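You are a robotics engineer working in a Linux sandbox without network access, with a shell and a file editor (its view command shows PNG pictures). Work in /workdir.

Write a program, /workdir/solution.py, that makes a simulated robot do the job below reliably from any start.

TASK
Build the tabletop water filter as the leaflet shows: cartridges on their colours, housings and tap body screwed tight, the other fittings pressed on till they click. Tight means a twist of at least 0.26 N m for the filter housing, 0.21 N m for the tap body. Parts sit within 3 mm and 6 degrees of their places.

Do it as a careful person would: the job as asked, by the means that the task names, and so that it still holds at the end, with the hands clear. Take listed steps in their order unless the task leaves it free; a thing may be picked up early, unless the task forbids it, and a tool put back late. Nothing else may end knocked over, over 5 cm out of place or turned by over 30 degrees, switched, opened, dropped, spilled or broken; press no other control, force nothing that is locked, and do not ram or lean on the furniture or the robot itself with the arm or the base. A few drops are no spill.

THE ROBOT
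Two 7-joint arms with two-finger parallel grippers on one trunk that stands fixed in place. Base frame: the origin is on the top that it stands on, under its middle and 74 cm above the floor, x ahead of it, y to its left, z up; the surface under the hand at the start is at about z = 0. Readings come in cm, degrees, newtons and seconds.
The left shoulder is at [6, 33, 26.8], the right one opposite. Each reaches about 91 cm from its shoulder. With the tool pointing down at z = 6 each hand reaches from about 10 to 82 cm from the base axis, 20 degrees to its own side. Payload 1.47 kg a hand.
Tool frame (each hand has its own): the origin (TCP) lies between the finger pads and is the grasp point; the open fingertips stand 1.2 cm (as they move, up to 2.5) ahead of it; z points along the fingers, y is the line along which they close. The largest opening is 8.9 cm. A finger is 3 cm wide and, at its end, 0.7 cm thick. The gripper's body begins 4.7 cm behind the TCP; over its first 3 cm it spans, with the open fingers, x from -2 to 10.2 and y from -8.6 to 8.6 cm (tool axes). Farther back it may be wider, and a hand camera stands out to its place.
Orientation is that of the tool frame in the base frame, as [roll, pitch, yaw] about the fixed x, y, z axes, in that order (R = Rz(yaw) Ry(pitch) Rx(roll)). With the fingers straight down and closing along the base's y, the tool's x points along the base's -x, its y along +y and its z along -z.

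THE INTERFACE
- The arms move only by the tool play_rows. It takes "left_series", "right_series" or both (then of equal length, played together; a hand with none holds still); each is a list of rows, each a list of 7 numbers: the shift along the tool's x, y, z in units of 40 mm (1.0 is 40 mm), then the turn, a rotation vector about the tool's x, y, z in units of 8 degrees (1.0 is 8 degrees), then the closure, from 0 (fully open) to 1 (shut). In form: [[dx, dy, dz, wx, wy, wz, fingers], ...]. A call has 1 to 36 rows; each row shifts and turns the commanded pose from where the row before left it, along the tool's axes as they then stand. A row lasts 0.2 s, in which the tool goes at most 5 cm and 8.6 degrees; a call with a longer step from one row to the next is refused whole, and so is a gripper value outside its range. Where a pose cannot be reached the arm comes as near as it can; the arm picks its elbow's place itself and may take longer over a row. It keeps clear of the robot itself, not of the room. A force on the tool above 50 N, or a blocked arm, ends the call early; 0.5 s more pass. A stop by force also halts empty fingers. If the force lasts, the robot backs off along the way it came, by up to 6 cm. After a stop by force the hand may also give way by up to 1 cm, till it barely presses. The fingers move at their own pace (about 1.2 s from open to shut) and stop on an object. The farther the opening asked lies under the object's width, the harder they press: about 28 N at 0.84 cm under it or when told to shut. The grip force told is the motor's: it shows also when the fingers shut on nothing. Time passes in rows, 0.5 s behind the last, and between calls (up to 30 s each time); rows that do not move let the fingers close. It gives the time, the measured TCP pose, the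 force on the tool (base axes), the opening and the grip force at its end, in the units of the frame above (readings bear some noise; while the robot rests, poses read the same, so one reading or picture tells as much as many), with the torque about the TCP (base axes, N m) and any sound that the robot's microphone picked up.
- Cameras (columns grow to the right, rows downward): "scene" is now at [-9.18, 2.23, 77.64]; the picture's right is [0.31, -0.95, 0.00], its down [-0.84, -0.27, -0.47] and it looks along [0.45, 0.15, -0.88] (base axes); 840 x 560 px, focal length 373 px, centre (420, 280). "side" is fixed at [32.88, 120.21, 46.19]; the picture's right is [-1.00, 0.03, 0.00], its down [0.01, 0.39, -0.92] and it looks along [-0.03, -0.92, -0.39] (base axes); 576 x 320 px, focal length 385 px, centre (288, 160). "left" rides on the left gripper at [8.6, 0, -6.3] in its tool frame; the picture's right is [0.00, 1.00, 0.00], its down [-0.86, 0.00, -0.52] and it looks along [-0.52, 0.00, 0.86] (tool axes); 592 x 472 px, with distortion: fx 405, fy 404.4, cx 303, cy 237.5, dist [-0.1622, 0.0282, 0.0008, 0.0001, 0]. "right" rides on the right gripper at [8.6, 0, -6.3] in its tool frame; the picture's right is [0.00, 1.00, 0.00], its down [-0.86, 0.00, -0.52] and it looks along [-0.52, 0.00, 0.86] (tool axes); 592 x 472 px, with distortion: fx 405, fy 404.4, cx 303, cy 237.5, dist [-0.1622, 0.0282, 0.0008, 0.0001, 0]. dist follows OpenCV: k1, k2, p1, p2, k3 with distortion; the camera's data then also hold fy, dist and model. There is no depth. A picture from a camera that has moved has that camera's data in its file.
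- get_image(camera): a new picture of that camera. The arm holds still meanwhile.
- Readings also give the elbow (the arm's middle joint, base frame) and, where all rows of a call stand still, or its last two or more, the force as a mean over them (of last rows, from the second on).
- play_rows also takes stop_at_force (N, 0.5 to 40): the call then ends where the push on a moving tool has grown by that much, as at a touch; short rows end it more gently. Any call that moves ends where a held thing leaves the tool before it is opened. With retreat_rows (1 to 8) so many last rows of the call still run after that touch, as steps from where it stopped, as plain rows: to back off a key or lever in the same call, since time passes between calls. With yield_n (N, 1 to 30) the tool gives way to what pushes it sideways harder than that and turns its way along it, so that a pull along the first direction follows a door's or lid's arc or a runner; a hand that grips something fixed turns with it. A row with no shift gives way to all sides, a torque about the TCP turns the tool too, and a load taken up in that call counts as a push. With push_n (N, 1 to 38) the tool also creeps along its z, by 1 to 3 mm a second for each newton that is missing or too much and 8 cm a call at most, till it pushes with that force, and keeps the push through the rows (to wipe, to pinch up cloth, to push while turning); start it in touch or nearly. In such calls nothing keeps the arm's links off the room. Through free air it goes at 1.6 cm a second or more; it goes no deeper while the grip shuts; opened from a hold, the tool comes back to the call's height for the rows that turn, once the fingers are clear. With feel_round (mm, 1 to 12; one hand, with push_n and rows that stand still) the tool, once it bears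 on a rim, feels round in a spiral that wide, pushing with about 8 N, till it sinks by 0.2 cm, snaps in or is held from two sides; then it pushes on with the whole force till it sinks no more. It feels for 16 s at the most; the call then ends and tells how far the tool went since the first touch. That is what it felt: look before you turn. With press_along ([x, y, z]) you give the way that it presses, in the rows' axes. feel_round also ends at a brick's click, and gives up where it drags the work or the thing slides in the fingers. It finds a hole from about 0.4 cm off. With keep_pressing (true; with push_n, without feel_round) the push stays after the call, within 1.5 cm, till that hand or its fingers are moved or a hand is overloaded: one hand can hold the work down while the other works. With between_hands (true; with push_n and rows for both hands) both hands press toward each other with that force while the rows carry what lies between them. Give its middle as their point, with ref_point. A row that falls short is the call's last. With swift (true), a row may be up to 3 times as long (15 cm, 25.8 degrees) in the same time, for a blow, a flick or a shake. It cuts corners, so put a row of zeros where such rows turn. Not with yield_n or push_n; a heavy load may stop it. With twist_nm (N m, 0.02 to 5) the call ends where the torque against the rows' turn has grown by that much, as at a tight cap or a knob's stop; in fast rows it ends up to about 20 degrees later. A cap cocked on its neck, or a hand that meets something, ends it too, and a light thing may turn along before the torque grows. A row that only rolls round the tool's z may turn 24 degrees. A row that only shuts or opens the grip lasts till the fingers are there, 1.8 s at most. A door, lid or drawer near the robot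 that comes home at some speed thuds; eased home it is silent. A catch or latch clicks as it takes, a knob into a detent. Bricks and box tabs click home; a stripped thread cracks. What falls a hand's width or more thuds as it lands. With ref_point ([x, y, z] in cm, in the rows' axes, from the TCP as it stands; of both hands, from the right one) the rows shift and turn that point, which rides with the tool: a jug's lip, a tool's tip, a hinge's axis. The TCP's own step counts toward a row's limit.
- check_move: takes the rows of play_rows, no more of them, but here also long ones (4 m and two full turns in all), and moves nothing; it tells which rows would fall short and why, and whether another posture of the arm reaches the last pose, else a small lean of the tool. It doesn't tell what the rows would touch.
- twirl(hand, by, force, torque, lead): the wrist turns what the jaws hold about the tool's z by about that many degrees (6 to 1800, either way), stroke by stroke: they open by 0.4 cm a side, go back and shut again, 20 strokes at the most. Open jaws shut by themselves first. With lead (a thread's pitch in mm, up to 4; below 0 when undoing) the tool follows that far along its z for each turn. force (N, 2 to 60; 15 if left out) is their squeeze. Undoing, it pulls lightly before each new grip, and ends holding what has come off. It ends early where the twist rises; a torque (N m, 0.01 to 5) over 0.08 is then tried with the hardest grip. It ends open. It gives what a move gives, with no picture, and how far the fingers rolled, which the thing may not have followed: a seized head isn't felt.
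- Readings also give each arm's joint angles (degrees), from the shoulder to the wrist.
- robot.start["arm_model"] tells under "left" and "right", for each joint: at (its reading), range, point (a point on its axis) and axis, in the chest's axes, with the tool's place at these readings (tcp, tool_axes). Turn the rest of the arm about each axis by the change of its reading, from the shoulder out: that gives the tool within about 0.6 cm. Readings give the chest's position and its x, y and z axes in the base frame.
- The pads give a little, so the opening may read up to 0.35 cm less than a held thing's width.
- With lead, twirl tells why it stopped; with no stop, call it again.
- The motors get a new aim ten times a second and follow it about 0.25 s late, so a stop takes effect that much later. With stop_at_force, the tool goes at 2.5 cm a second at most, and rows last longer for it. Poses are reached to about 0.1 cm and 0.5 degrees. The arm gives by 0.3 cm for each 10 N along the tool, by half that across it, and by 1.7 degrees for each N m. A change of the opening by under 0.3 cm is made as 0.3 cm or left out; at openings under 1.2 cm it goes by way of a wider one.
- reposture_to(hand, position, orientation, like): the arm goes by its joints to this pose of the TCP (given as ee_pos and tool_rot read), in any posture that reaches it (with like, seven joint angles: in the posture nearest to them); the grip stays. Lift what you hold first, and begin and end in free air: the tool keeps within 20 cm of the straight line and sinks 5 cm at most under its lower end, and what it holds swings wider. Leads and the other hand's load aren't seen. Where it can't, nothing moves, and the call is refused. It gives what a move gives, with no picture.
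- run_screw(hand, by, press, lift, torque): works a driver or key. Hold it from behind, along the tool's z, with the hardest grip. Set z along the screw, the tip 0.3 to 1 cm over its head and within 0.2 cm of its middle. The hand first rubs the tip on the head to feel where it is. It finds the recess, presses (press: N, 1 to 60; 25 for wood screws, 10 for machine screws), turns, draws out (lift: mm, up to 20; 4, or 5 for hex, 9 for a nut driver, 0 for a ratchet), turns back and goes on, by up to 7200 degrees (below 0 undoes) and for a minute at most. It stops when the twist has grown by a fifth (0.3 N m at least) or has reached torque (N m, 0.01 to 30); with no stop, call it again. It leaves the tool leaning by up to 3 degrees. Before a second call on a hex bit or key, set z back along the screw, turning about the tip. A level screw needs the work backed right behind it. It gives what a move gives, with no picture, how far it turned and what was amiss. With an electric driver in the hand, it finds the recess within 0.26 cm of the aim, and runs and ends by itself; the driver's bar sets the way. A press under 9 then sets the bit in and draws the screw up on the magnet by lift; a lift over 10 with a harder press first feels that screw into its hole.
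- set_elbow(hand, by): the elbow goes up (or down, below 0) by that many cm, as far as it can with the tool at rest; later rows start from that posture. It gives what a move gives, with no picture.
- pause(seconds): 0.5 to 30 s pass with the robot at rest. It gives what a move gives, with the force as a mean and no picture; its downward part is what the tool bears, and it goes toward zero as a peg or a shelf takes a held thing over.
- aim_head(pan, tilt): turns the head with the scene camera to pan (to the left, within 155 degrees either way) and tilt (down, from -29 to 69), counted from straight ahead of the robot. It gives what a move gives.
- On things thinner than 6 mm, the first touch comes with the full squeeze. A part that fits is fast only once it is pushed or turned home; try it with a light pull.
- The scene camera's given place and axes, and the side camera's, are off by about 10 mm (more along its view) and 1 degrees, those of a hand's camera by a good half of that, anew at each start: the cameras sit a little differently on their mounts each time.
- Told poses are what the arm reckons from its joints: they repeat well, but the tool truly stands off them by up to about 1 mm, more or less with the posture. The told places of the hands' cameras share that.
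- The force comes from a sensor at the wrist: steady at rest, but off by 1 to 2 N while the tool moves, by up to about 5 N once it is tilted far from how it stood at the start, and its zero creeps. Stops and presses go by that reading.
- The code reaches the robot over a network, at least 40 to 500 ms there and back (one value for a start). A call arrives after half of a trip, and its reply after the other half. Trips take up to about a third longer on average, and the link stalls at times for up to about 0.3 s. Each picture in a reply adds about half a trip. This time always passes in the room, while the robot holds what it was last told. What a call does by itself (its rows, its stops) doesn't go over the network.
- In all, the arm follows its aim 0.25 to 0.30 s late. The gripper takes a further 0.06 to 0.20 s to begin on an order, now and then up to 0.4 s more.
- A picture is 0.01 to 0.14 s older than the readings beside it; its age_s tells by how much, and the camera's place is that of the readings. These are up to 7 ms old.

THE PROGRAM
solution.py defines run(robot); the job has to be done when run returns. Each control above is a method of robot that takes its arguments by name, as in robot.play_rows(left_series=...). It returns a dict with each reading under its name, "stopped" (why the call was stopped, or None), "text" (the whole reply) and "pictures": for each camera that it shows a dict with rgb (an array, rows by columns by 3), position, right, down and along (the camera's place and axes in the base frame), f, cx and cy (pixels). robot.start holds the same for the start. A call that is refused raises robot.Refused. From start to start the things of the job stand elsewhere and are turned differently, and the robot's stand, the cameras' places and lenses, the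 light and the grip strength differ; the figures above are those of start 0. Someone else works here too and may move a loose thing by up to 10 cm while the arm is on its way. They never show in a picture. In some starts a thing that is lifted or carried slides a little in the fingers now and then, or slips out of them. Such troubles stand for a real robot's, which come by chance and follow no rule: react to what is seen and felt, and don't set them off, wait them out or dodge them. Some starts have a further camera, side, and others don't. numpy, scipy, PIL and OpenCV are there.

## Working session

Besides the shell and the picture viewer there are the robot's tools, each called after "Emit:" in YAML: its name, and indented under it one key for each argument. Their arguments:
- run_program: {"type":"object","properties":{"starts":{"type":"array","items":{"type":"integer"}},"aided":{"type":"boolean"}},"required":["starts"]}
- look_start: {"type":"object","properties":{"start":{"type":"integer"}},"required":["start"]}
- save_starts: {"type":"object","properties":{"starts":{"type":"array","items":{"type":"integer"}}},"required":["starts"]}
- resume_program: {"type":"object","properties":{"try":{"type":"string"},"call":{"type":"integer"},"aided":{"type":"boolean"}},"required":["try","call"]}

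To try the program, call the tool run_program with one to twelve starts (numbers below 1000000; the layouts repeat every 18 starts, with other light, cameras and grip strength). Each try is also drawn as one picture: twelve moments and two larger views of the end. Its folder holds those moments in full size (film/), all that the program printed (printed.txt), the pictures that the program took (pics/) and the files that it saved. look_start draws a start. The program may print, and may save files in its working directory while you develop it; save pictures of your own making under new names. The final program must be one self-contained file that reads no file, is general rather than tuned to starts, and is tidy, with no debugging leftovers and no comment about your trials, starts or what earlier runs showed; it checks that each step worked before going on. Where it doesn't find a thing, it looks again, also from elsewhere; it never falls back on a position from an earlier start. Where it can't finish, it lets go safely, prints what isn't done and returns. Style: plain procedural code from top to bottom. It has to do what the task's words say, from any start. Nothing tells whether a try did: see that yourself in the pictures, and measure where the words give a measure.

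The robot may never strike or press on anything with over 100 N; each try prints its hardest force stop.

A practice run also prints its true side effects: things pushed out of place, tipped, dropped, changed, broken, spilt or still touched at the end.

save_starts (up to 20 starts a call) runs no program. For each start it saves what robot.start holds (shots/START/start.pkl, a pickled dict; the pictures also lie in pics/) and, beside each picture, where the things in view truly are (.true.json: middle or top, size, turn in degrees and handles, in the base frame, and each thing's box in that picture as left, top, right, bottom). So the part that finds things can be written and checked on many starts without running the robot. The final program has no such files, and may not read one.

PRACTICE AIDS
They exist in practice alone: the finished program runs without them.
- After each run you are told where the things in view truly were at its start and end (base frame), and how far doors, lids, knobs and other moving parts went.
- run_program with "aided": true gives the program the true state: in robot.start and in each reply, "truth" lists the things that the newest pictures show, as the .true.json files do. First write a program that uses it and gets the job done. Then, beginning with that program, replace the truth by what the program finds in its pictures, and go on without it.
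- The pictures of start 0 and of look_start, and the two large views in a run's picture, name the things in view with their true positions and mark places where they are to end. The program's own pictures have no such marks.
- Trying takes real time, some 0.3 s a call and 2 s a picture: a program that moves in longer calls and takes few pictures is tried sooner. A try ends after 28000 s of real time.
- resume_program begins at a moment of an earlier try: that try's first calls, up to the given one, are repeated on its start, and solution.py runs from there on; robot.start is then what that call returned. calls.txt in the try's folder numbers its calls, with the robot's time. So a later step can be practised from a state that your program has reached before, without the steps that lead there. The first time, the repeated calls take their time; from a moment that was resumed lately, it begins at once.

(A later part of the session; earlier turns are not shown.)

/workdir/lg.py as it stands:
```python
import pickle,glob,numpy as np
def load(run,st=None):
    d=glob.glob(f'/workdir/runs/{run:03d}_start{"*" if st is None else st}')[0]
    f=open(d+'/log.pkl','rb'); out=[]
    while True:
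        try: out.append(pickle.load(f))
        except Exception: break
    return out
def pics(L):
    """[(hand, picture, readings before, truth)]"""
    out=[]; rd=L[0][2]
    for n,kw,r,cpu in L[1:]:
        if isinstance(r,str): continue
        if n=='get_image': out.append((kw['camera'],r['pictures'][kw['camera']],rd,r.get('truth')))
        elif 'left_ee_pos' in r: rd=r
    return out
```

Emit:
run_program:
  starts: [18,1,4,8,9]
  aided: true

```text
start 18: the program crashed; ended at 191 s after 74 calls; force stops 0; side effects: none; picture: runs/007_start18/film.png
truly, at the start (base frame, cm): filter base middle [37.6, 21.1, 3.1], turned -96.0 degrees; sealing ring middle [26.4, 63.6, 1.4], turned -90.0 degrees; yellow cartridge middle [52.2, 36.7, 4.6], turned 145.0 degrees; sealing ring middle [26.4, 55.0, 1.4], turned -90.0 degrees; black cartridge middle [35.4, 73.8, 4.6], turned 71.0 degrees; sealing ring middle [26.4, 46.4, 1.4], turned -90.0 degrees; green cartridge middle [35.0, 55.0, 5.1], turned -90.0 degrees; tap washer middle [26.9, -20.6, 1.5], turned -88.0 degrees; drip well middle [35.2, -20.4, 1.4], turned -88.0 degrees; drip grid middle [34.9, -11.1, 1.8], turned -88.0 degrees; filter housing middle [56.1, 61.2, 2.8], turned -133.0 degrees; filter housing middle [43.6, 55.0, 5.6], turned -90.0 degrees; filter housing middle [41.2, 49.9, 3.3], turned 56.0 degrees; red elbow middle [20.3, 31.5, 0.8], turned -48.0 degrees; orange elbow middle [24.0, -3.2, 1.4], turned 9.0 degrees; pressure gauge middle [12.0, -4.8, 1.7], turned 151.0 degrees
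truly, at the end (base frame, cm): filter base middle [37.6, 21.1, 3.1], turned -96.0 degrees; sealing ring middle [26.4, 63.6, 1.4], turned -90.0 degrees; yellow cartridge middle [52.2, 36.7, 4.6], turned 145.0 degrees; sealing ring middle [26.4, 55.0, 1.4], turned -90.0 degrees; black cartridge middle [35.4, 73.8, 4.6], turned 71.0 degrees; sealing ring middle [26.4, 46.4, 1.4], turned -90.0 degrees; green cartridge middle [35.0, 55.0, 5.1], turned -90.0 degrees; tap washer middle [26.9, -20.6, 1.5], turned -88.0 degrees; drip well middle [35.2, -20.4, 1.4], turned -88.0 degrees; drip grid middle [34.9, -11.1, 1.8], turned -88.0 degrees; filter housing middle [56.1, 61.2, 2.8], turned -133.0 degrees; filter housing middle [43.6, 55.0, 5.6], turned -90.0 degrees; filter housing middle [41.2, 49.9, 3.3], turned 56.0 degrees; red elbow middle [20.3, 31.5, 0.8], turned -48.0 degrees; orange elbow middle [24.0, -3.2, 1.4], turned 9.0 degrees; pressure gauge middle [12.0, -4.8, 1.7], turned 151.0 degrees
Traceback (most recent call last):
  File "solution.py", line 1499, in run
    if _ST==18: return geometry()
                       ~~~~~~~~^^
  File "solution.py", line 1492, in geometry
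    goal=pointing_down((32,-14,30),-90,55); travel('right',goal)
                                            ~~~~~~^^^^^^^^^^^^^^
  File "solution.py", line 374, in travel
    raise Trouble("no free way for the %s hand" % hand)
<run_path>.Trouble: no free way for the right hand

start 1: the program ran to its end; ended at 434 s after 132 calls; force stops 0; side effects: none; picture: runs/007_start1/film.png
truly, at the start (base frame, cm): filter base middle [29.3, -8.2, 3.1], turned 106.0 degrees; sealing ring middle [26.4, 33.6, 1.4], turned -90.0 degrees; yellow cartridge middle [13.1, 6.8, 4.6], turned -21.0 degrees; sealing ring middle [26.4, 25.0, 1.4], turned -90.0 degrees; black cartridge middle [50.9, 4.5, 4.6], turned 15.0 degrees; sealing ring middle [26.4, 16.4, 1.4], turned -90.0 degrees; green cartridge middle [37.3, 20.2, 5.1], turned -3.0 degrees; tap washer middle [26.7, -51.1, 1.5], turned -90.0 degrees; drip well middle [11.7, -52.8, 0.9], turned 134.0 degrees; drip grid middle [35.0, -41.8, 1.8], turned -90.0 degrees; filter housing middle [49.9, 40.0, 2.8], turned 125.0 degrees; filter housing middle [43.6, 25.0, 5.6], turned -90.0 degrees; filter housing middle [43.6, 16.4, 5.6], turned -90.0 degrees; red elbow middle [12.5, -20.3, 0.8], turned -57.0 degrees; orange elbow middle [45.3, -23.5, 0.8], turned 160.0 degrees; pressure gauge middle [38.0, -32.8, 2.2], turned -18.0 degrees
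truly, at the end (base frame, cm): filter base middle [29.3, -8.2, 3.1], turned 106.0 degrees; sealing ring middle [26.4, 33.6, 1.4], turned -90.0 degrees; yellow cartridge middle [29.2, -20.6, 8.3], turned -68.0 degrees; sealing ring middle [26.4, 25.0, 1.4], turned -90.0 degrees; black cartridge middle [26.9, -12.5, 8.3], turned 9.0 degrees; sealing ring middle [31.3, 5.4, 4.3], turned -104.0 degrees; green cartridge middle [37.3, 20.2, 5.1], turned -3.0 degrees; tap washer middle [26.7, -51.1, 1.5], turned -90.0 degrees; drip well middle [11.7, -52.8, 0.9], turned 134.0 degrees; drip grid middle [35.0, -41.8, 1.8], turned -90.0 degrees; filter housing middle [49.9, 40.0, 2.8], turned 125.0 degrees; filter housing middle [29.2, -20.7, 9.3], turned -118.0 degrees; filter housing middle [26.9, -12.5, 9.3], turned -123.0 degrees; red elbow middle [12.5, -20.3, 0.8], turned -57.0 degrees; orange elbow middle [45.3, -23.5, 0.8], turned 160.0 degrees; pressure gauge middle [38.0, -32.8, 2.2], turned -18.0 degrees
433.0 1661 19

start 4: the program ran to its end; ended at 467 s after 259 calls; force stops 1, the hardest at 50 N; side effects: none; picture: runs/007_start4/film.png
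truly, at the start (base frame, cm): filter base middle [34.0, -8.5, 3.1], turned -90.0 degrees; sealing ring middle [25.8, 33.9, 1.4], turned -90.0 degrees; yellow cartridge middle [30.3, 43.8, 4.6], turned 7.0 degrees; sealing ring middle [25.8, 25.3, 1.4], turned -90.0 degrees; black cartridge middle [63.4, 24.0, 4.6], turned 16.0 degrees; sealing ring middle [25.8, 16.7, 1.4], turned -90.0 degrees; green cartridge middle [34.6, 29.1, 5.1], turned -86.0 degrees; tap washer middle [27.8, -52.8, 1.5], turned -90.0 degrees; drip well middle [36.1, -52.7, 1.4], turned -90.0 degrees; drip grid middle [36.0, -43.4, 1.8], turned -90.0 degrees; filter housing middle [43.0, 33.9, 5.6], turned -90.0 degrees; filter housing middle [42.5, 25.1, 3.3], turned -34.0 degrees; filter housing middle [43.0, 16.7, 5.6], turned -90.0 degrees; red elbow middle [46.9, -15.0, 0.8], turned 72.0 degrees; orange elbow middle [20.6, -20.0, 0.8], turned -44.0 degrees; pressure gauge middle [13.2, -49.8, 1.7], turned 11.0 degrees
truly, at the end (base frame, cm): filter base middle [33.9, -8.6, 3.1], turned -90.0 degrees; sealing ring middle [25.8, 33.8, 1.4], turned -90.0 degrees; yellow cartridge middle [37.5, 3.4, 8.3], turned -69.0 degrees; sealing ring middle [37.5, -13.6, 3.9], turned -135.0 degrees; black cartridge middle [37.4, -5.0, 8.3], turned 93.0 degrees; sealing ring middle [25.8, 16.8, 1.4], turned -91.0 degrees; green cartridge middle [34.6, 29.1, 5.1], turned -86.0 degrees; tap washer middle [27.8, -52.8, 1.5], turned -90.0 degrees; drip well middle [36.1, -52.7, 1.4], turned -90.0 degrees; drip grid middle [36.0, -43.4, 1.8], turned -90.0 degrees; filter housing middle [37.4, 3.4, 9.3], turned -114.0 degrees; filter housing middle [40.7, 26.3, 3.3], turned 146.0 degrees; filter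 housing middle [37.4, -5.1, 9.8], turned -3.0 degrees; red elbow middle [46.9, -15.0, 0.8], turned 72.0 degrees; orange elbow middle [20.6, -20.0, 0.8], turned -44.0 degrees; pressure gauge middle [13.2, -49.8, 1.7], turned 11.0 degrees
466.5 1949 15

start 8: the program ran to its end; ended at 151 s after 69 calls; force stops 0; side effects: none; picture: runs/007_start8/film.png
truly, at the start (base frame, cm): filter base middle [32.7, -8.6, 3.1], turned -89.0 degrees; sealing ring middle [27.0, 32.7, 1.4], turned -90.0 degrees; yellow cartridge middle [55.1, 8.7, 4.6], turned 131.0 degrees; sealing ring middle [27.0, 24.1, 1.4], turned -90.0 degrees; black cartridge middle [29.0, 41.9, 4.6], turned 63.0 degrees; sealing ring middle [27.0, 15.5, 1.4], turned -90.0 degrees; green cartridge middle [38.0, 22.2, 5.1], turned 88.0 degrees; tap washer middle [26.5, -50.3, 1.5], turned -94.0 degrees; drip well middle [34.8, -50.9, 1.4], turned -94.0 degrees; drip grid middle [35.5, -41.6, 1.8], turned -94.0 degrees; filter housing middle [35.8, 29.0, 3.3], turned -123.0 degrees; filter housing middle [44.2, 24.0, 5.6], turned -90.0 degrees; filter housing middle [44.2, 15.4, 5.6], turned -90.0 degrees; red elbow middle [29.0, -62.0, 0.8], turned -80.0 degrees; orange elbow middle [21.6, -34.8, 0.8], turned -111.0 degrees; pressure gauge middle [16.8, -18.3, 1.7], turned -167.0 degrees
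truly, at the end (base frame, cm): filter base middle [32.7, -8.6, 3.1], turned -89.0 degrees; sealing ring middle [27.0, 32.7, 1.4], turned -90.0 degrees; yellow cartridge middle [55.1, 8.7, 4.6], turned 131.0 degrees; sealing ring middle [27.0, 24.1, 1.4], turned -90.0 degrees; black cartridge middle [29.0, 41.9, 4.6], turned 63.0 degrees; sealing ring middle [27.0, 15.5, 1.4], turned -90.0 degrees; green cartridge middle [38.0, 22.2, 5.1], turned 88.0 degrees; tap washer middle [28.7, -14.2, 4.0], turned 34.0 degrees; drip well middle [29.1, -20.8, 4.6], turned 91.0 degrees; drip grid middle [35.5, -41.6, 1.8], turned -94.0 degrees; filter housing middle [35.8, 29.0, 3.3], turned -123.0 degrees; filter housing middle [44.2, 24.0, 5.6], turned -90.0 degrees; filter housing middle [44.2, 15.4, 5.6], turned -90.0 degrees; red elbow middle [29.0, -62.0, 0.8], turned -80.0 degrees; orange elbow middle [21.6, -34.8, 0.8], turned -111.0 degrees; pressure gauge middle [16.8, -18.3, 1.7], turned -167.0 degrees

start 9: the program ran to its end; ended at 475 s after 221 calls; force stops 0; side effects: none; picture: runs/007_start9/film.png
truly, at the start (base frame, cm): filter base middle [29.0, 6.5, 3.1], turned -90.0 degrees; sealing ring middle [21.4, 48.6, 1.4], turned -90.0 degrees; yellow cartridge middle [19.9, 60.2, 4.6], turned -104.0 degrees; sealing ring middle [21.4, 40.0, 1.4], turned -90.0 degrees; black cartridge middle [47.3, 18.5, 4.6], turned 150.0 degrees; sealing ring middle [21.4, 31.4, 1.4], turned -90.0 degrees; green cartridge middle [31.6, 37.5, 5.1], turned 27.0 degrees; tap washer middle [21.2, -35.8, 1.5], turned -90.0 degrees; drip well middle [29.5, -35.8, 1.4], turned -90.0 degrees; drip grid middle [29.5, -26.5, 1.8], turned -90.0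 degrees; filter housing middle [32.7, 57.4, 2.8], turned -33.0 degrees; filter housing middle [38.6, 40.0, 5.6], turned -90.0 degrees; filter housing middle [38.6, 31.4, 5.6], turned -90.0 degrees; red elbow middle [14.6, -4.4, 0.8], turned -91.0 degrees; orange elbow middle [16.7, -10.5, 0.8], turned 23.0 degrees; pressure gauge middle [19.7, -18.0, 2.2], turned 172.0 degrees
truly, at the end (base frame, cm): filter base middle [29.0, 6.5, 3.1], turned -90.0 degrees; sealing ring middle [21.4, 48.6, 1.4], turned -90.0 degrees; yellow cartridge middle [19.9, 60.2, 4.6], turned -104.0 degrees; sealing ring middle [21.4, 40.0, 1.4], turned -90.0 degrees; black cartridge middle [47.3, 18.5, 4.6], turned 150.0 degrees; sealing ring middle [21.4, 31.4, 1.4], turned -90.0 degrees; green cartridge middle [31.6, 37.5, 5.1], turned 27.0 degrees; tap washer middle [52.4, -43.8, 0.3], turned 149.0 degrees; drip well middle [25.2, -5.8, 4.6], turned -90.0 degrees; drip grid middle [25.1, -5.9, 5.4], turned -90.0 degrees; filter housing middle [32.7, 57.4, 2.8], turned -33.0 degrees; filter housing middle [38.6, 40.0, 5.6], turned -90.0 degrees; filter housing middle [38.6, 31.4, 5.6], turned -90.0 degrees; red elbow middle [52.8, 36.0, 1.7], turned 70.0 degrees; orange elbow middle [52.5, 56.7, 1.7], turned 144.0 degrees; pressure gauge middle [25.0, 11.0, 5.4], turned 113.0 degrees
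474.7 1705 35
```

```bash
cd /workdir; cut -c1-330 runs/007_start1/notes.txt
```

```text
35 87 things [base ring  peg t spout housi housi housi green yello miner ring ring ring red e orang flow  gauge drip  black tap w tap b drip ]
35 87 PLAN ring right True 0 0.16 5.60 0.80
37 102 see ring 0.77 [-0.02 -0.21 0.04 0.18 0.04 -3.07]
39 105 see ring 0.78 [0.01 0.04 0.10 0.70 -0.24 0.13]
40 108 down ring [0 0.03 0.02 0 -0.20 0.19] None
41 109 grip ring 5.52 0.70
43 113 held ring 0.01 [-0.02 0 0 -0.02 -1.13 0] [0.07 0.03 0.08 0.48 0.95 0.49]
43 113 base base 0.68 [-0.01 -0.13 0.01 0 0.01 -0.02] [0.01 0.01 0.01 0.05 0.05 0.05]
44 115 near dz 1.71 xy [-0.02 0.06] F [-0.20 0.40 -0.40] M [-0.05 -0.01 -0.01] open 5.47 | right joints allow a turn about the tool's z of: [220.0, -220.0]
45 118 touch dz 0.04 xy [0.08 -0.01] F [-0.20 0.30 -0.10] M [-0.05 -0.03 0] open 5.47 | right joints allow a turn about the tool's z of: [210.0, -220.0]
48 121 after ring 0.07 [-0.04 0.20 -0.33 -0.75 -0.29 -1.33] true [2.08 26.2 -0.30 9.00 -104.0]
48 121 PLAN ring left False 15.0 15.0 5.60 0.80
51 131 see ring 0.69 [0.10 0.08 0.04 -0.11 -0.11 1.87]
53 134 see ring 0.72 [-0.02 -0.03 0.02 0.11 -0.06 0.26]
54 136 down ring [0.01 0.02 -0.01 -0.18 0.40 -0.32] None
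55 138 grip ring 5.33 0.20
57 142 held ring 0.01 [0.05 0 0.01 -0.01 0.17 0.01] [0.07 0.04 0.09 0.48 0.85 0.50]
58 144 near dz 0.35 xy [-0.03 0.03] F [-0.40 -0.40 0.10] M [0.05 -0.05 -0.01] open 5.28 | left joints allow a turn about the tool's z of: [170.0, -180.0]
59 146 touch dz -0.10 xy [0.11 -0.05] F [0.10 -0.30 1.10] M [0.04 -0.06 -0.01] open 5.28 | left joints allow a turn about the tool's z of: [170.0, -180.0] / stopped in row 6 (left hand): the force on the tool changed by as much as was asked; the commanded pose now lies on the row's line, as far along as the tool got
62 149 after ring 0 [-0.19 -0.10 -0.10 -0.14 0.03 -0.43] true [-7.85 -10.6 -2.60 0 -90.0]
62 149 ERROR Trouble('no hand finds a way to take it')  left joints allow a turn about the tool's z of: [220.0, -180.0]
62 149 ERROR Trouble('no hand finds a way to take it')  left joints allow a turn about the tool's z of: [220.0, -180.0]
62 149 ERROR Trouble('no hand finds a way to take it')  left joints allow a turn about the tool's z of: [220.0, -180.0]
62 149 ERROR Trouble('no hand finds a way to take it')  left joints allow a turn about the tool's z of: [220.0, -180.0]
62 149 ERROR Trouble('no hand finds a way to take it')  left joints allow a turn about the tool's z of: [220.0, -180.0]
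62 149 PLAN yellow cartridge right True 0 0.15 3.80 0.80
65 160 see yellow cartridge 0.71 [-0.01 -0.08 0.01 0.06 0.11 0.40]
67 162 see yellow cartridge 0.69 [0 0.01 0.03 0.03 0.08 0.08]
68 165 down yellow cartridge [-0.03 -0.03 -0.03 -0.10 0 0.09] None
69 168 grip yellow cartridge 3.77 27.3
71 171 held yellow cartridge 0.59 [-0.01 -0.01 0.02 0.13 0.31 -0.01] [0.02 0.01 0.02 0.14 0.17 0.50]
71 171 base base 0.76 [0.02 0.02 0.01 0 0.01 0] [0.01 0.01 0.02 0.05 0.05 0.06]
72 173 near dz 2.81 xy [0.06 0.04] F [-0.40 0 -0.40] M [-0.01 -0.06 0] open 3.77 | right joints allow a turn about the tool's z of: [230.0, -230.0]
73 179 touch dz -0.04 xy [0.09 0.08] F [-0.40 0.10 0] M [-0.06 -0.01 0.01] open 3.77 | right joints allow a turn about the tool's z of: [230.0, -220.0] / stopped in row 23 (right hand): the force on the tool changed by as much as was asked; the commanded pose now lies on the row's line, as far along as the tool got
74 181 push10 dz -0.04 xy [0.13 0.12] F [-5.40 -2.20 9.90] M [-0.14 0.14 0] open 3.77 | right joints allow a turn about the tool's z of: [230.0, -220.0]
75 183 push20 dz -0.05 xy [0.14 0.13] F [-8.30 -2.80 20.4] M [-0.19 0.10 0.01] open 3.77 | right joints allow a turn about the tool's z of: [230.0, -220.0]
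76 185 push30 dz -1.26 xy [0.33 0.27] F [-5.60 -1.50 21.0] M [-0.05 0.18 0.07] open 3.77 | right joints allow a turn about the tool's z of: [230.0, -220.0]
79 189 after yellow cartridge 0.20 [0.02 -0.17 -1.47 -0.54 -0.85 -148.0] true [0.05 0.10 -0.10 0 -68.0]
79 189 PLAN black cartridge right True 0 0.15 3.80 0.80
81 192 see black cartridge 0.80 [-0.13 -0.09 -0.02 0.03 -0.06 -1.12]
83 195 see black cartridge 0.77 [0.02 -0.02 0.08 -0.07 -0.03 0.77]
84 198 down black cartridge [0.05 -0.06 -0.07 0.20 -0.20 0.09] None
85 200 grip black cartridge 3.72 26.4
87 204 held black cartridge 0.66 [-0.03 -0.01 0.05 -0.16 0.35 0.01] [0.03 0.01 0.02 0.15 0.24 0.50]
87 204 base base 0.75 [0 -0.01 0 0 0 0] [0.01 0.01 0.02 0.05 0.05 0.05]
88 206 near dz 2.73 xy [0.07 0.09] F [-0.20 0.10 -1.20] M [-0.03 -0.03 0.01] open 3.72 | right joints allow a turn about the tool's z of: [220.0, -230.0]
89 211 touch dz -0.01 xy [0.02 0.04] F [-0.40 -0.20 -0.10] M [0 -0.02 0.01] open 3.72 | right joints allow a turn about the tool's z of: [220.0, -220.0] / stopped in row 21 (right hand): the force on the tool changed by as much as was asked; the commanded pose now lies on the row's line, as far along as the tool got
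90 213 push10 dz -0.01 xy [0.05 0.06] F [-4.00 -3.60 9.90] M [-0.08 0.10 0.01] open 3.72 | right joints allow a turn about the tool's z of: [220.0, -220.0]
91 215 push20 dz -0.14 xy [0.13 0.18] F [-4.90 -5.30 17.6] M [-0.07 0.14 0.11] open 3.67 | right joints allow a turn about the tool's z of: [220.0, -220.0]
92 217 push30 dz -0.79 xy [0.27 0.34] F [-5.60 -4.00 24.6] M [-0.12 0.08 -0.02] open 3.60 | right joints allow a turn about the tool's z of: [220.0, -220.0]
95 221 after black cartridge 0.23 [-0.14 -0.42 -1.49 -2.37 -1.25 -105.8] true [0.09 0.14 -0.10 0 10.0]
95 221 PLAN housing right True 0 0.15 5.60 0.80
97 225 see housing 0.62 [-0.04 -0.09 0.09 0.35 -0.05 -0.06]
99 227 see housing 0.61 [0.01 0.05 0.04 0.40 -0.07 -1.00]
100 231 down housing [0.03 0.01 -0.02 0 -0.10 0.37] None
101 233 grip housing 5.52 27.2
103 237 held housing 0.55 [-0.08 -0.02 0.10 0.25 0.56 -0.03] [0.02 0.01 0.02 0.16 0.15 0.49]
103 237 base base 0.72 [-0.01 0.02 -0.02 0 0 0.03] [0.02 0.01 0.04 0.05 0.05 0.06]
105 240 held housing 0.54 [-0.01 0.02 0.01 -0.25 -0.04 0] [0.02 0.01 0.02 0.16 0.15 0.49]
105 240 base base 0.79 [-0.03 -0.03 0.01 0 0 0] [0.01 0.01 0.03 0.05 0.05 0.06]
106 242 near dz 1.33 xy [0.02 0.07] F [-0.10 0.10 -1.20] M [-0.03 -0.01 0] open 5.52 | right joints allow a turn about the tool's z of: [230.0, -230.0]
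107 244 touch dz 0.91 xy [0.01 0.02] F [0.20 0 -0.20] M [-0.10 0.01 0] open 5.52 | right joints allow a turn about the tool's z of: [230.0, -230.0] / stopped in row 5 (right hand): the force on the tool changed by as much as was asked; the commanded pose now lies on the row's line, as far along as the tool got
108 319 twirl dz 0.13 xy [-0.14 -0.08] F [-0.30 0.50 -0.30] M [-0.08 -0.06 -0.02] open 6.91 | fingers rolled: 1031.0 / strokes: 8 / stopped: the twist at the wrist rose to the torque asked for
109 319 true [-0.01 -0.01 0.40 0 -118.0] [0.19 0.14 -3.80 0 106.0]
112 322 after housing 0.61 [-0.02 0.16 0.19 0.74 0.11 100.8] true [-0.01 -0.01 0.40 0 -118.0]
112 322 PLAN housing left True 0 0.14 5.60 0.80
115 331 see housing 0.55 [0.07 -0.07 0.13 -0.46 -0.72 2.00]
117 333 see housing 0.55 [0.11 -0.09 0.12 -0.56 -1.07 -0.43]
118 337 down housing [0.04 0 -0.02 0 0 -0.27] None
119 339 grip housing 5.59 27.1
121 342 held housing 0.52 [-0.15 0.01 0.11 0.13 0.53 -0.02] [0.02 0.01 0.02 0.16 0.16 0.49]
121 342 base base 0.81 [0.05 0 0.01 0 0 -0.20] [0.01 0.02 0.06 0.05 0.05 0.11]
123 345 held housing 0.55 [-0.01 0 0.02 0.01 0.07 0] [0.02 0.01 0.02 0.16 0.15 0.49]
123 345 base base 0.81 [-0.04 0.03 0.03 0 0 -0.04] [0.01 0.02 0.04 0.05 0.05 0.09]
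124 347 near dz 1.38 xy [0.01 0] F [-0.10 -0.30 -0.30] M [0.04 -0.03 0.01] open 5.59 | left joints allow a turn about the tool's z of: [190.0, -170.0]
125 349 touch dz 0.88 xy [-0.09 0.01] F [-0.20 -0.10 0.80] M [0.02 0.03 -0.03] open 5.59 | left joints allow a turn about the tool's z of: [190.0, -170.0] / stopped in row 6 (left hand): the force on the tool changed by as much as was asked; the commanded pose now lies on the row's line, as far along as the tool got
126 416 twirl dz 0.24 xy [-0.12 0.05] F [-0.30 -0.30 0.50] M [0.04 -0.06 0.01] open 7.03 | fingers rolled: 1070.0 / strokes: 7
127 416 true [0.02 -0.01 0.40 0 -116.0] [0.16 0.12 -3.80 0 106.0]
128 430 twirl dz 0.29 xy [-0.15 0.08] F [-0.30 -0.20 0.30] M [0.02 -0.05 0] open 7.01 | fingers rolled: 0.0 / strokes: 2 / stopped: the twist at the wrist rose to the torque asked for
129 430 true [0.02 -0.01 0.40 0 -123.0] [0.16 0.12 -3.80 0 106.0]
132 433 after housing 0.67 [0 -0.05 0.20 -0.24 -0.55 45.7] true [0.02 -0.01 0.40 0 -123.0]
```

```bash
cd /workdir; cut -c1-250 runs/007_start18/notes.txt; python3 -c "
import lg
L=lg.load(7,1); print([r['text'] for n,k,r,c in L if n=='twirl'][0])"
```

```text
35 97 things [base ring  peg t spout housi housi housi green yello miner ring ring ring red e orang flow  gauge drip  black tap w tap b drip ]
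50 132 tip dz -0.01 xy [0.11 0] F [-0.20 0.20 0.40] M [-0.03 0.01 0] open 2.81 | left joints allow a turn about the tool's z of: [180.0, -220.0] / stopped in row 13 (left hand): the force on the tool changed by as much as was asked; the commanded pos
51 133 still dz -0.01 xy [0.12 0] F [-0.50 0 0.20] M [0 -0.05 0] open 2.81 | left joints allow a turn about the tool's z of: [180.0, -220.0]
52 135 press dz -0.03 xy [0.14 -0.01] F [-5.80 0.40 11.7] M [-0.03 0.05 -0.02] open 2.81 | left joints allow a turn about the tool's z of: [180.0, -220.0]
53 137 still dz -0.03 xy [0.14 -0.01] F [-5.60 0.30 11.3] M [-0.01 0.07 -0.02] open 2.81 | left joints allow a turn about the tool's z of: [180.0, -220.0]
54 138 still dz -0.03 xy [0.14 -0.01] F [-5.70 0.60 11.4] M [-0.05 0.06 -0.02] open 2.81 | left joints allow a turn about the tool's z of: [180.0, -220.0]
57 149 flank0.25 dz -0.81 xy [0.09 -0.05] F [-0.80 0.60 1.80] M [0 -0.04 0.01] open 2.81 | left joints allow a turn about the tool's z of: [330.0, 0.0] / stopped in row 21 (left hand): the force on the tool changed by as much as was asked; the comman
61 157 flank0.50 dz -0.80 xy [0.09 0] F [0 0.70 0.60] M [-0.03 -0.02 0.02] open 2.81 | left joints allow a turn about the tool's z of: [330.0, 0.0] / stopped in row 20 (left hand): the force on the tool changed by as much as was asked; the commanded 
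66 169 flank0.80 dz -3.50 xy [-0.01 -0.01] F [-0.30 -0.10 0.30] M [0.02 -0.04 0] open 2.81 | left joints allow a turn about the tool's z of: [330.0, 0.0]
70 180 flank1.20 dz -3.48 xy [-0.05 0.03] F [-0.10 0.50 0] M [-0.06 -0.01 0.02] open 2.81 | left joints allow a turn about the tool's z of: [330.0, 0.0]
t: 318.9
left_ee_pos: [18.35, 66.87, 35.94]
left_tool_rot: [-179.8, 0.3, 69.9]
left_contact_force: [0.1, -0.3, 0.5]
left_mean force: [0.06, -0.37, 0.35]
left_torque: [0.05, 0.01, 0.01]
left_opening: 6.29
left_gripper_force: 0.1
left_joint angles: [-16.8, -31.1, -38.7, 116.4, -19.0, 89.2, 19.0]
left_elbow: [-6.11, 32.81, 54.02]
right_ee_pos: [29.18, -20.71, 13.55]
right_tool_rot: [179.4, -0.2, -91.7]
right_contact_force: [-0.3, 0.5, -0.3]
right_mean force: [-0.3, 0.14, -0.27]
right_torque: [-0.08, -0.06, -0.02]
right_opening: 6.91
right_gripper_force: 0.1
right_joint angles: [-4.5, -41.1, 33.9, 163.0, 26.2, 56.6, 98.6]
right_elbow: [-9.69, -28.8, 51.72]
chest position: [0.01, -0.0, 26.79]
chest axes: [[1.0, 0.0, 0.0], [0.0, 1.0, 0.0], [0.0, 0.0, 1.0]]
head pan, tilt: [-10.3, 62.5]
fingers rolled: 1031.0
strokes: 8
stopped: the twist at the wrist rose to the torque asked for
```

```bash
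cd /workdir; cl(){ sed -E 's/ \| (left|right) joints allow[^/]*//; s/the force on the tool changed by as much as was asked.*/FORCE/; s/ (left|right) joints allow[^/]*//' $1 | cut -c1-${2:-200}; }; declare -f cl > cl.sh; cl runs/007_start4/notes.txt | grep -v -E ' (see|down|base) '
```

```text
35 77 things [base ring  peg t spout housi housi housi green yello miner ring ring ring red e orang flow  gauge drip  black tap w tap b drip ]
35 77 PLAN ring right True 0 0.19 5.60 0.80
41 96 grip ring 5.43 1.40
43 100 held ring 0.03 [-0.12 -0.01 -0.03 0.05 -1.09 0.01] [0.06 0.03 0.07 0.45 0.84 0.49]
44 101 near dz 1.73 xy [0 0.04] F [-0.20 -0.10 0.30] M [0.02 -0.04 0] open 5.40
45 104 touch dz 0.08 xy [-0.06 0.01] F [-0.30 -0.30 0.60] M [0.04 -0.05 0] open 5.40
48 106 after ring 0.08 [0.22 -0.20 -0.10 -0.55 -0.85 -1.44] true [-11.7 13.2 -2.60 0 -90.0]
48 106 PLAN ring left True 0 0.19 5.60 0.80
55 122 grip ring 5.16 1.10
57 125 held ring 0.03 [-0.03 0 0 0 0.31 -0.01] [0.06 0.03 0.08 0.47 1.01 0.50]
58 126 near dz 1.74 xy [-0.01 -0.03] F [0 0.20 0.30] M [-0.03 -0.01 0] open 5.07
59 129 touch dz 0.02 xy [0.03 -0.05] F [0 0.40 0.20] M [-0.06 0 0] open 5.07
62 132 after ring 0.09 [-0.17 -0.15 -0.19 0.05 -0.15 0.11] true [-11.7 21.7 -2.60 0 -90.0]
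62 132 PLAN ring right True 0 0.18 5.60 0.80
69 151 grip ring 2.55 27.9
71 155 held ring 0.18 [0.09 0 0.03 -0.03 1.92 -0.02] [0.06 0.03 0.08 0.49 0.60 0.50]
72 157 near dz 2.42 xy [0.18 0.19] F [1.20 2.30 5.30] M [0.02 -0.09 0.02] open 0/ stops so far: 1, the hardest at 50 N / stopped in row 3 (right hand): the force on the tool passed its limit at 50 N (
73 158 touch dz 2.44 xy [-0.04 0.08] F [-0.10 0.10 1.20] M [-0.02 -0.07 -0.01] open 0/ stops so far: 1, the hardest at 50 N / stopped in row 3 (right hand): FORCE
76 161 after ring 0.52 [0.21 0 -0.05 -0.65 1.28 -2.27] true [0.16 -0.08 -0.10 0 -135.0]
76 161 PLAN yellow cartridge left True 0 0.17 3.80 0.80
83 176 grip yellow cartridge 3.75 27.7
85 180 held yellow cartridge 0.58 [-0.05 0 0.04 0.10 0.07 0] [0.03 0.01 0.02 0.15 0.20 0.50]
86 182 near dz 2.77 xy [0.07 0.01] F [0 0.20 0] M [-0.03 0 0] open 3.75/ stops so far: 1, the hardest at 50 N
87 187 touch dz -0.08 xy [0.04 -0.01] F [-0.40 0.40 0.60] M [-0.03 0.02 -0.01] open 3.75/ stops so far: 1, the hardest at 50 N / stopped in row 22 (left hand): FORCE
88 188 push10 dz -0.09 xy [0.08 0.02] F [-3.70 3.50 9.10] M [0.03 0.14 0] open 3.75/ stops so far: 1, the hardest at 50 N
89 190 push20 dz -0.09 xy [0.11 -0.04] F [-6.00 5.20 17.8] M [0.08 0.17 0.01] open 3.75/ stops so far: 1, the hardest at 50 N
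90 192 push30 dz -1.15 xy [0.33 -0.23] F [-3.60 3.70 21.6] M [0.04 0.09 0.04] open 3.75/ stops so far: 1, the hardest at 50 N
93 195 after yellow cartridge 0.21 [0.19 0.34 -1.12 1.04 -2.15 14.1] true [0.12 -0.04 -0.10 0 -69.0]
93 195 PLAN black cartridge left True 0 0.16 3.80 0.80
99 204 grip black cartridge 3.69 28.0
101 207 held black cartridge 0.36 [-0.04 -0.01 -0.23 0.03 -2.58 0.01] [0.07 0.02 0.05 0.25 0.46 0.50]
102 209 near dz 2.96 xy [-0.09 0.03] F [-2.10 2.70 4.40] M [0.15 0.18 -0.01] open 3.60/ stops so far: 1, the hardest at 50 N
103 212 touch dz 1.17 xy [-0.03 -0.01] F [-2.10 2.70 1.10] M [0.18 0.22 -0.02] open 3.60/ stops so far: 1, the hardest at 50 N / stopped in row 13 (left hand): FORCE
104 214 push10 dz 0.79 xy [0.01 -0.08] F [-5.40 6.50 8.90] M [0.26 0.24 0.01] open 3.60/ stops so far: 1, the hardest at 50 N
105 216 push20 dz 0.77 xy [0.09 -0.17] F [-7.00 8.70 18.4] M [0.24 0.25 0.01] open 3.60/ stops so far: 1, the hardest at 50 N
106 218 push30 dz 0.63 xy [0.30 -0.36] F [-7.80 9.10 26.6] M [0.20 0.13 -0.01] open 3.60/ stops so far: 1, the hardest at 50 N
109 221 after black cartridge 0.56 [0.45 0.72 0.19 0.28 -5.42 101.5] true [-0.03 -0.06 -0.10 0 27.0]
109 221 PLAN housing left True 0 0.16 5.60 0.80
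115 231 grip housing 5.61 27.0
117 234 held housing 0.53 [-0.12 0 0.08 -0.12 0.10 -0.01] [0.02 0.02 0.02 0.19 0.17 0.49]
119 236 held housing 0.60 [0 0 0.01 -0.09 -0.03 0.01] [0.02 0.01 0.02 0.19 0.17 0.49]
120 237 near dz 1.40 xy [-0.01 -0.04] F [-0.20 0.10 -0.50] M [-0.02 -0.03 0] open 5.55/ stops so far: 1, the hardest at 50 N
121 239 touch dz 0.83 xy [-0.05 0.04] F [-0.30 0.20 0.50] M [-0.07 0.07 0] open 5.55/ stops so far: 1, the hardest at 50 N / stopped in row 5 (left hand): FORCE
122 242 stroke dz 0.80 xy [-0.07 0.06] F [-5.20 2.70 7.20] M [-0.05 0.05 0.04] open 5.55/ stops so far: 1, the hardest at 50 N
123 242 true [0 -0.05 1.00 0 142.0] [-0.22 -0.16 -3.80 0 -90.0]
127 250 stroke dz 0.47 xy [-0.13 -0.02] F [-5.60 3.30 7.50] M [0.04 0.01 0.05] open 5.55/ stops so far: 1, the hardest at 50 N
128 250 true [0 -0.05 1.00 0 54.0] [-0.22 -0.16 -3.80 0 -90.0]
132 258 stroke dz 0.11 xy [-0.09 0.02] F [-5.80 4.80 7.80] M [-0.12 -0.24 0.04] open 5.52/ stops so far: 1, the hardest at 50 N
133 258 true [0 -0.05 0.90 0 -34.0] [-0.22 -0.16 -3.80 0 -90.0]
137 266 stroke dz -0.19 xy [-0.13 -0.03] F [-6.10 4.10 9.80] M [-0.04 0.06 0.04] open 5.49/ stops so far: 1, the hardest at 50 N
138 266 true [0 -0.05 0.90 0 -122.0] [-0.22 -0.16 -3.80 0 -90.0]
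142 274 stroke dz -0.63 xy [-0.11 -0.01] F [-5.60 3.90 7.80] M [-0.02 0.02 0.04] open 5.52/ stops so far: 1, the hardest at 50 N
143 274 true [0 -0.05 0.80 0 150.0] [-0.22 -0.16 -3.80 0 -90.0]
147 283 stroke dz -1.00 xy [-0.10 0.03] F [-5.40 3.80 7.70] M [-0.03 0.03 0.05] open 5.55/ stops so far: 1, the hardest at 50 N
148 283 true [0 -0.05 0.70 0 62.0] [-0.22 -0.16 -3.80 0 -90.0]
152 292 stroke dz -1.35 xy [-0.12 0.01] F [-5.80 2.80 7.90] M [-0.26 0.02 0.04] open 5.55/ stops so far: 1, the hardest at 50 N
153 292 true [0 -0.05 0.70 0 -26.0] [-0.22 -0.16 -3.80 0 -90.0]
157 300 stroke dz -1.64 xy [-0.08 0.02] F [-4.70 4.10 8.00] M [-0.09 0.06 0.03] open 5.61/ stops so far: 1, the hardest at 50 N
158 300 true [0 -0.05 0.60 0 -114.0] [-0.22 -0.16 -3.80 0 -90.0]
162 309 stroke dz -1.94 xy [-0.12 -0.03] F [-5.70 1.00 7.80] M [-0.03 0.01 0.05] open 5.61/ stops so far: 1, the hardest at 50 N
163 309 true [0 -0.05 0.50 0 158.0] [-0.22 -0.16 -3.80 0 -90.0]
167 317 stroke dz -2.31 xy [-0.11 0] F [-4.90 3.50 7.90] M [-0.06 -0.02 0.04] open 5.61/ stops so far: 1, the hardest at 50 N
168 317 true [0 -0.05 0.50 0 70.0] [-0.22 -0.16 -3.80 0 -90.0]
172 326 stroke dz -2.65 xy [-0.12 -0.01] F [-6.20 3.50 7.70] M [-0.09 -0.24 0.03] open 5.61/ stops so far: 1, the hardest at 50 N
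173 326 true [0 -0.05 0.40 0 -18.0] [-0.22 -0.16 -3.80 0 -90.0]
177 334 stroke dz -3.00 xy [-0.15 -0.02] F [-5.20 2.00 7.80] M [-0.02 0.05 0.09] open 5.55/ stops so far: 1, the hardest at 50 N
178 334 true [0 -0.05 0.40 0 -106.0] [-0.22 -0.16 -3.80 0 -90.0]
184 342 after housing 0.20 [-0.03 -0.11 -3.13 -0.29 -0.27 50.8] true [0 -0.05 0.40 0 -106.0]
184 342 PLAN housing left True 0 0.15 5.60 0.80
190 350 grip housing 5.52 27.0
192 353 held housing 0.15 [0.07 -0.02 0.01 0.17 -0.25 0] [0.04 0.02 0.04 0.29 0.38 0.50]
194 355 held housing 0.38 [-0.23 -0.02 -0.05 -0.07 -3.43 0.01] [0.03 0.02 0.04 0.25 0.20 0.50]
195 357 near dz 1.33 xy [-0.08 0.02] F [-0.80 1.20 -1.00] M [-0.07 -0.02 0] open 5.49/ stops so far: 1, the hardest at 50 N
196 359 touch dz 0.51 xy [-0.09 0.02] F [-1.20 1.90 -0.80] M [-0.05 0 -0.01] open 5.49/ stops so far: 1, the hardest at 50 N / stopped in row 8 (left hand): FORCE
197 362 stroke dz -0.51 xy [-0.12 -0.08] F [-5.50 5.10 7.10] M [0.16 0.57 0.10] open 5.49/ stops so far: 1, the hardest at 50 N
198 362 true [-0.46 -0.80 1.10 7.00 148.0] [-0.37 -0.10 -3.80 0 -90.0]
202 372 stroke dz -0.67 xy [-0.21 -0.22] F [-6.30 2.70 8.90] M [0.12 0.61 0.05] open 5.52/ stops so far: 1, the hardest at 50 N
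203 372 true [-0.16 -0.50 1.20 3.00 59.0] [-0.37 -0.10 -3.80 0 -90.0]
207 381 stroke dz -0.90 xy [-0.22 -0.32] F [-6.80 1.70 10.0] M [0.14 0.67 0.13] open 5.52/ stops so far: 1, the hardest at 50 N
208 381 true [-0.26 -0.60 1.20 3.00 -31.0] [-0.37 -0.10 -3.80 0 -90.0]
212 390 stroke dz -1.35 xy [-0.09 -0.22] F [-4.70 1.90 7.50] M [0.06 0.42 0.08] open 5.52/ stops so far: 1, the hardest at 50 N
213 390 true [-0.06 -0.50 1.30 2.00 -120.0] [-0.37 -0.10 -3.80 0 -90.0]
217 400 stroke dz -1.52 xy [-0.15 -0.31] F [-5.50 1.90 7.30] M [0.06 0.48 0.07] open 5.55/ stops so far: 1, the hardest at 50 N
218 400 true [-0.16 -0.60 1.20 3.00 150.0] [-0.37 -0.10 -3.80 0 -90.0]
222 408 stroke dz -1.79 xy [-0.19 -0.34] F [-7.10 2.00 8.50] M [0.05 0.60 0.09] open 5.52/ stops so far: 1, the hardest at 50 N
223 408 true [-0.16 -0.60 1.20 3.00 59.0] [-0.37 -0.10 -3.80 0 -90.0]
227 418 stroke dz -2.04 xy [-0.46 -0.52] F [-10.6 -0.60 9.70] M [-0.05 0.77 0.14] open 5.52/ stops so far: 1, the hardest at 50 N
228 418 true [-0.36 -0.70 1.10 5.00 -30.0] [-0.37 -0.10 -3.80 0 -90.0]
232 426 stroke dz -2.50 xy [-0.43 -0.12] F [-7.20 2.70 6.00] M [0.71 1.07 0.07] open 5.55/ stops so far: 1, the hardest at 50 N
233 426 true [-0.16 0 1.00 0 -120.0] [-0.37 -0.10 -3.80 0 -90.0]
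237 435 stroke dz -2.62 xy [-0.44 -0.15] F [-7.60 2.80 8.10] M [0.46 1.32 0.06] open 5.61/ stops so far: 1, the hardest at 50 N
238 435 true [-0.16 0 1.00 0 178.0] [-0.37 -0.10 -3.80 0 -90.0]
242 442 stroke dz -2.68 xy [-0.43 -0.13] F [-7.20 4.00 8.80] M [0.54 1.28 0.07] open 5.61/ stops so far: 1, the hardest at 50 N
243 442 true [-0.16 0 0.90 0 110.0] [-0.37 -0.10 -3.80 0 -90.0]
247 450 stroke dz -2.76 xy [-0.42 -0.15] F [-9.90 7.00 10.8] M [0.37 1.22 0.09] open 5.67/ stops so far: 1, the hardest at 50 N
248 450 true [-0.16 0 0.90 0 31.0] [-0.37 -0.10 -3.80 0 -90.0]
252 459 stroke dz -2.90 xy [-0.38 -0.17] F [-8.90 5.60 8.00] M [0.32 1.19 0.08] open 5.79/ stops so far: 1, the hardest at 50 N
253 459 true [-0.16 0 0.80 0 -37.0] [-0.37 -0.10 -3.80 0 -90.0]
259 466 after housing 0.23 [-0.07 -0.23 -2.86 -0.34 -0.25 58.3] true [-0.16 0 0.90 0 -3.00]
```

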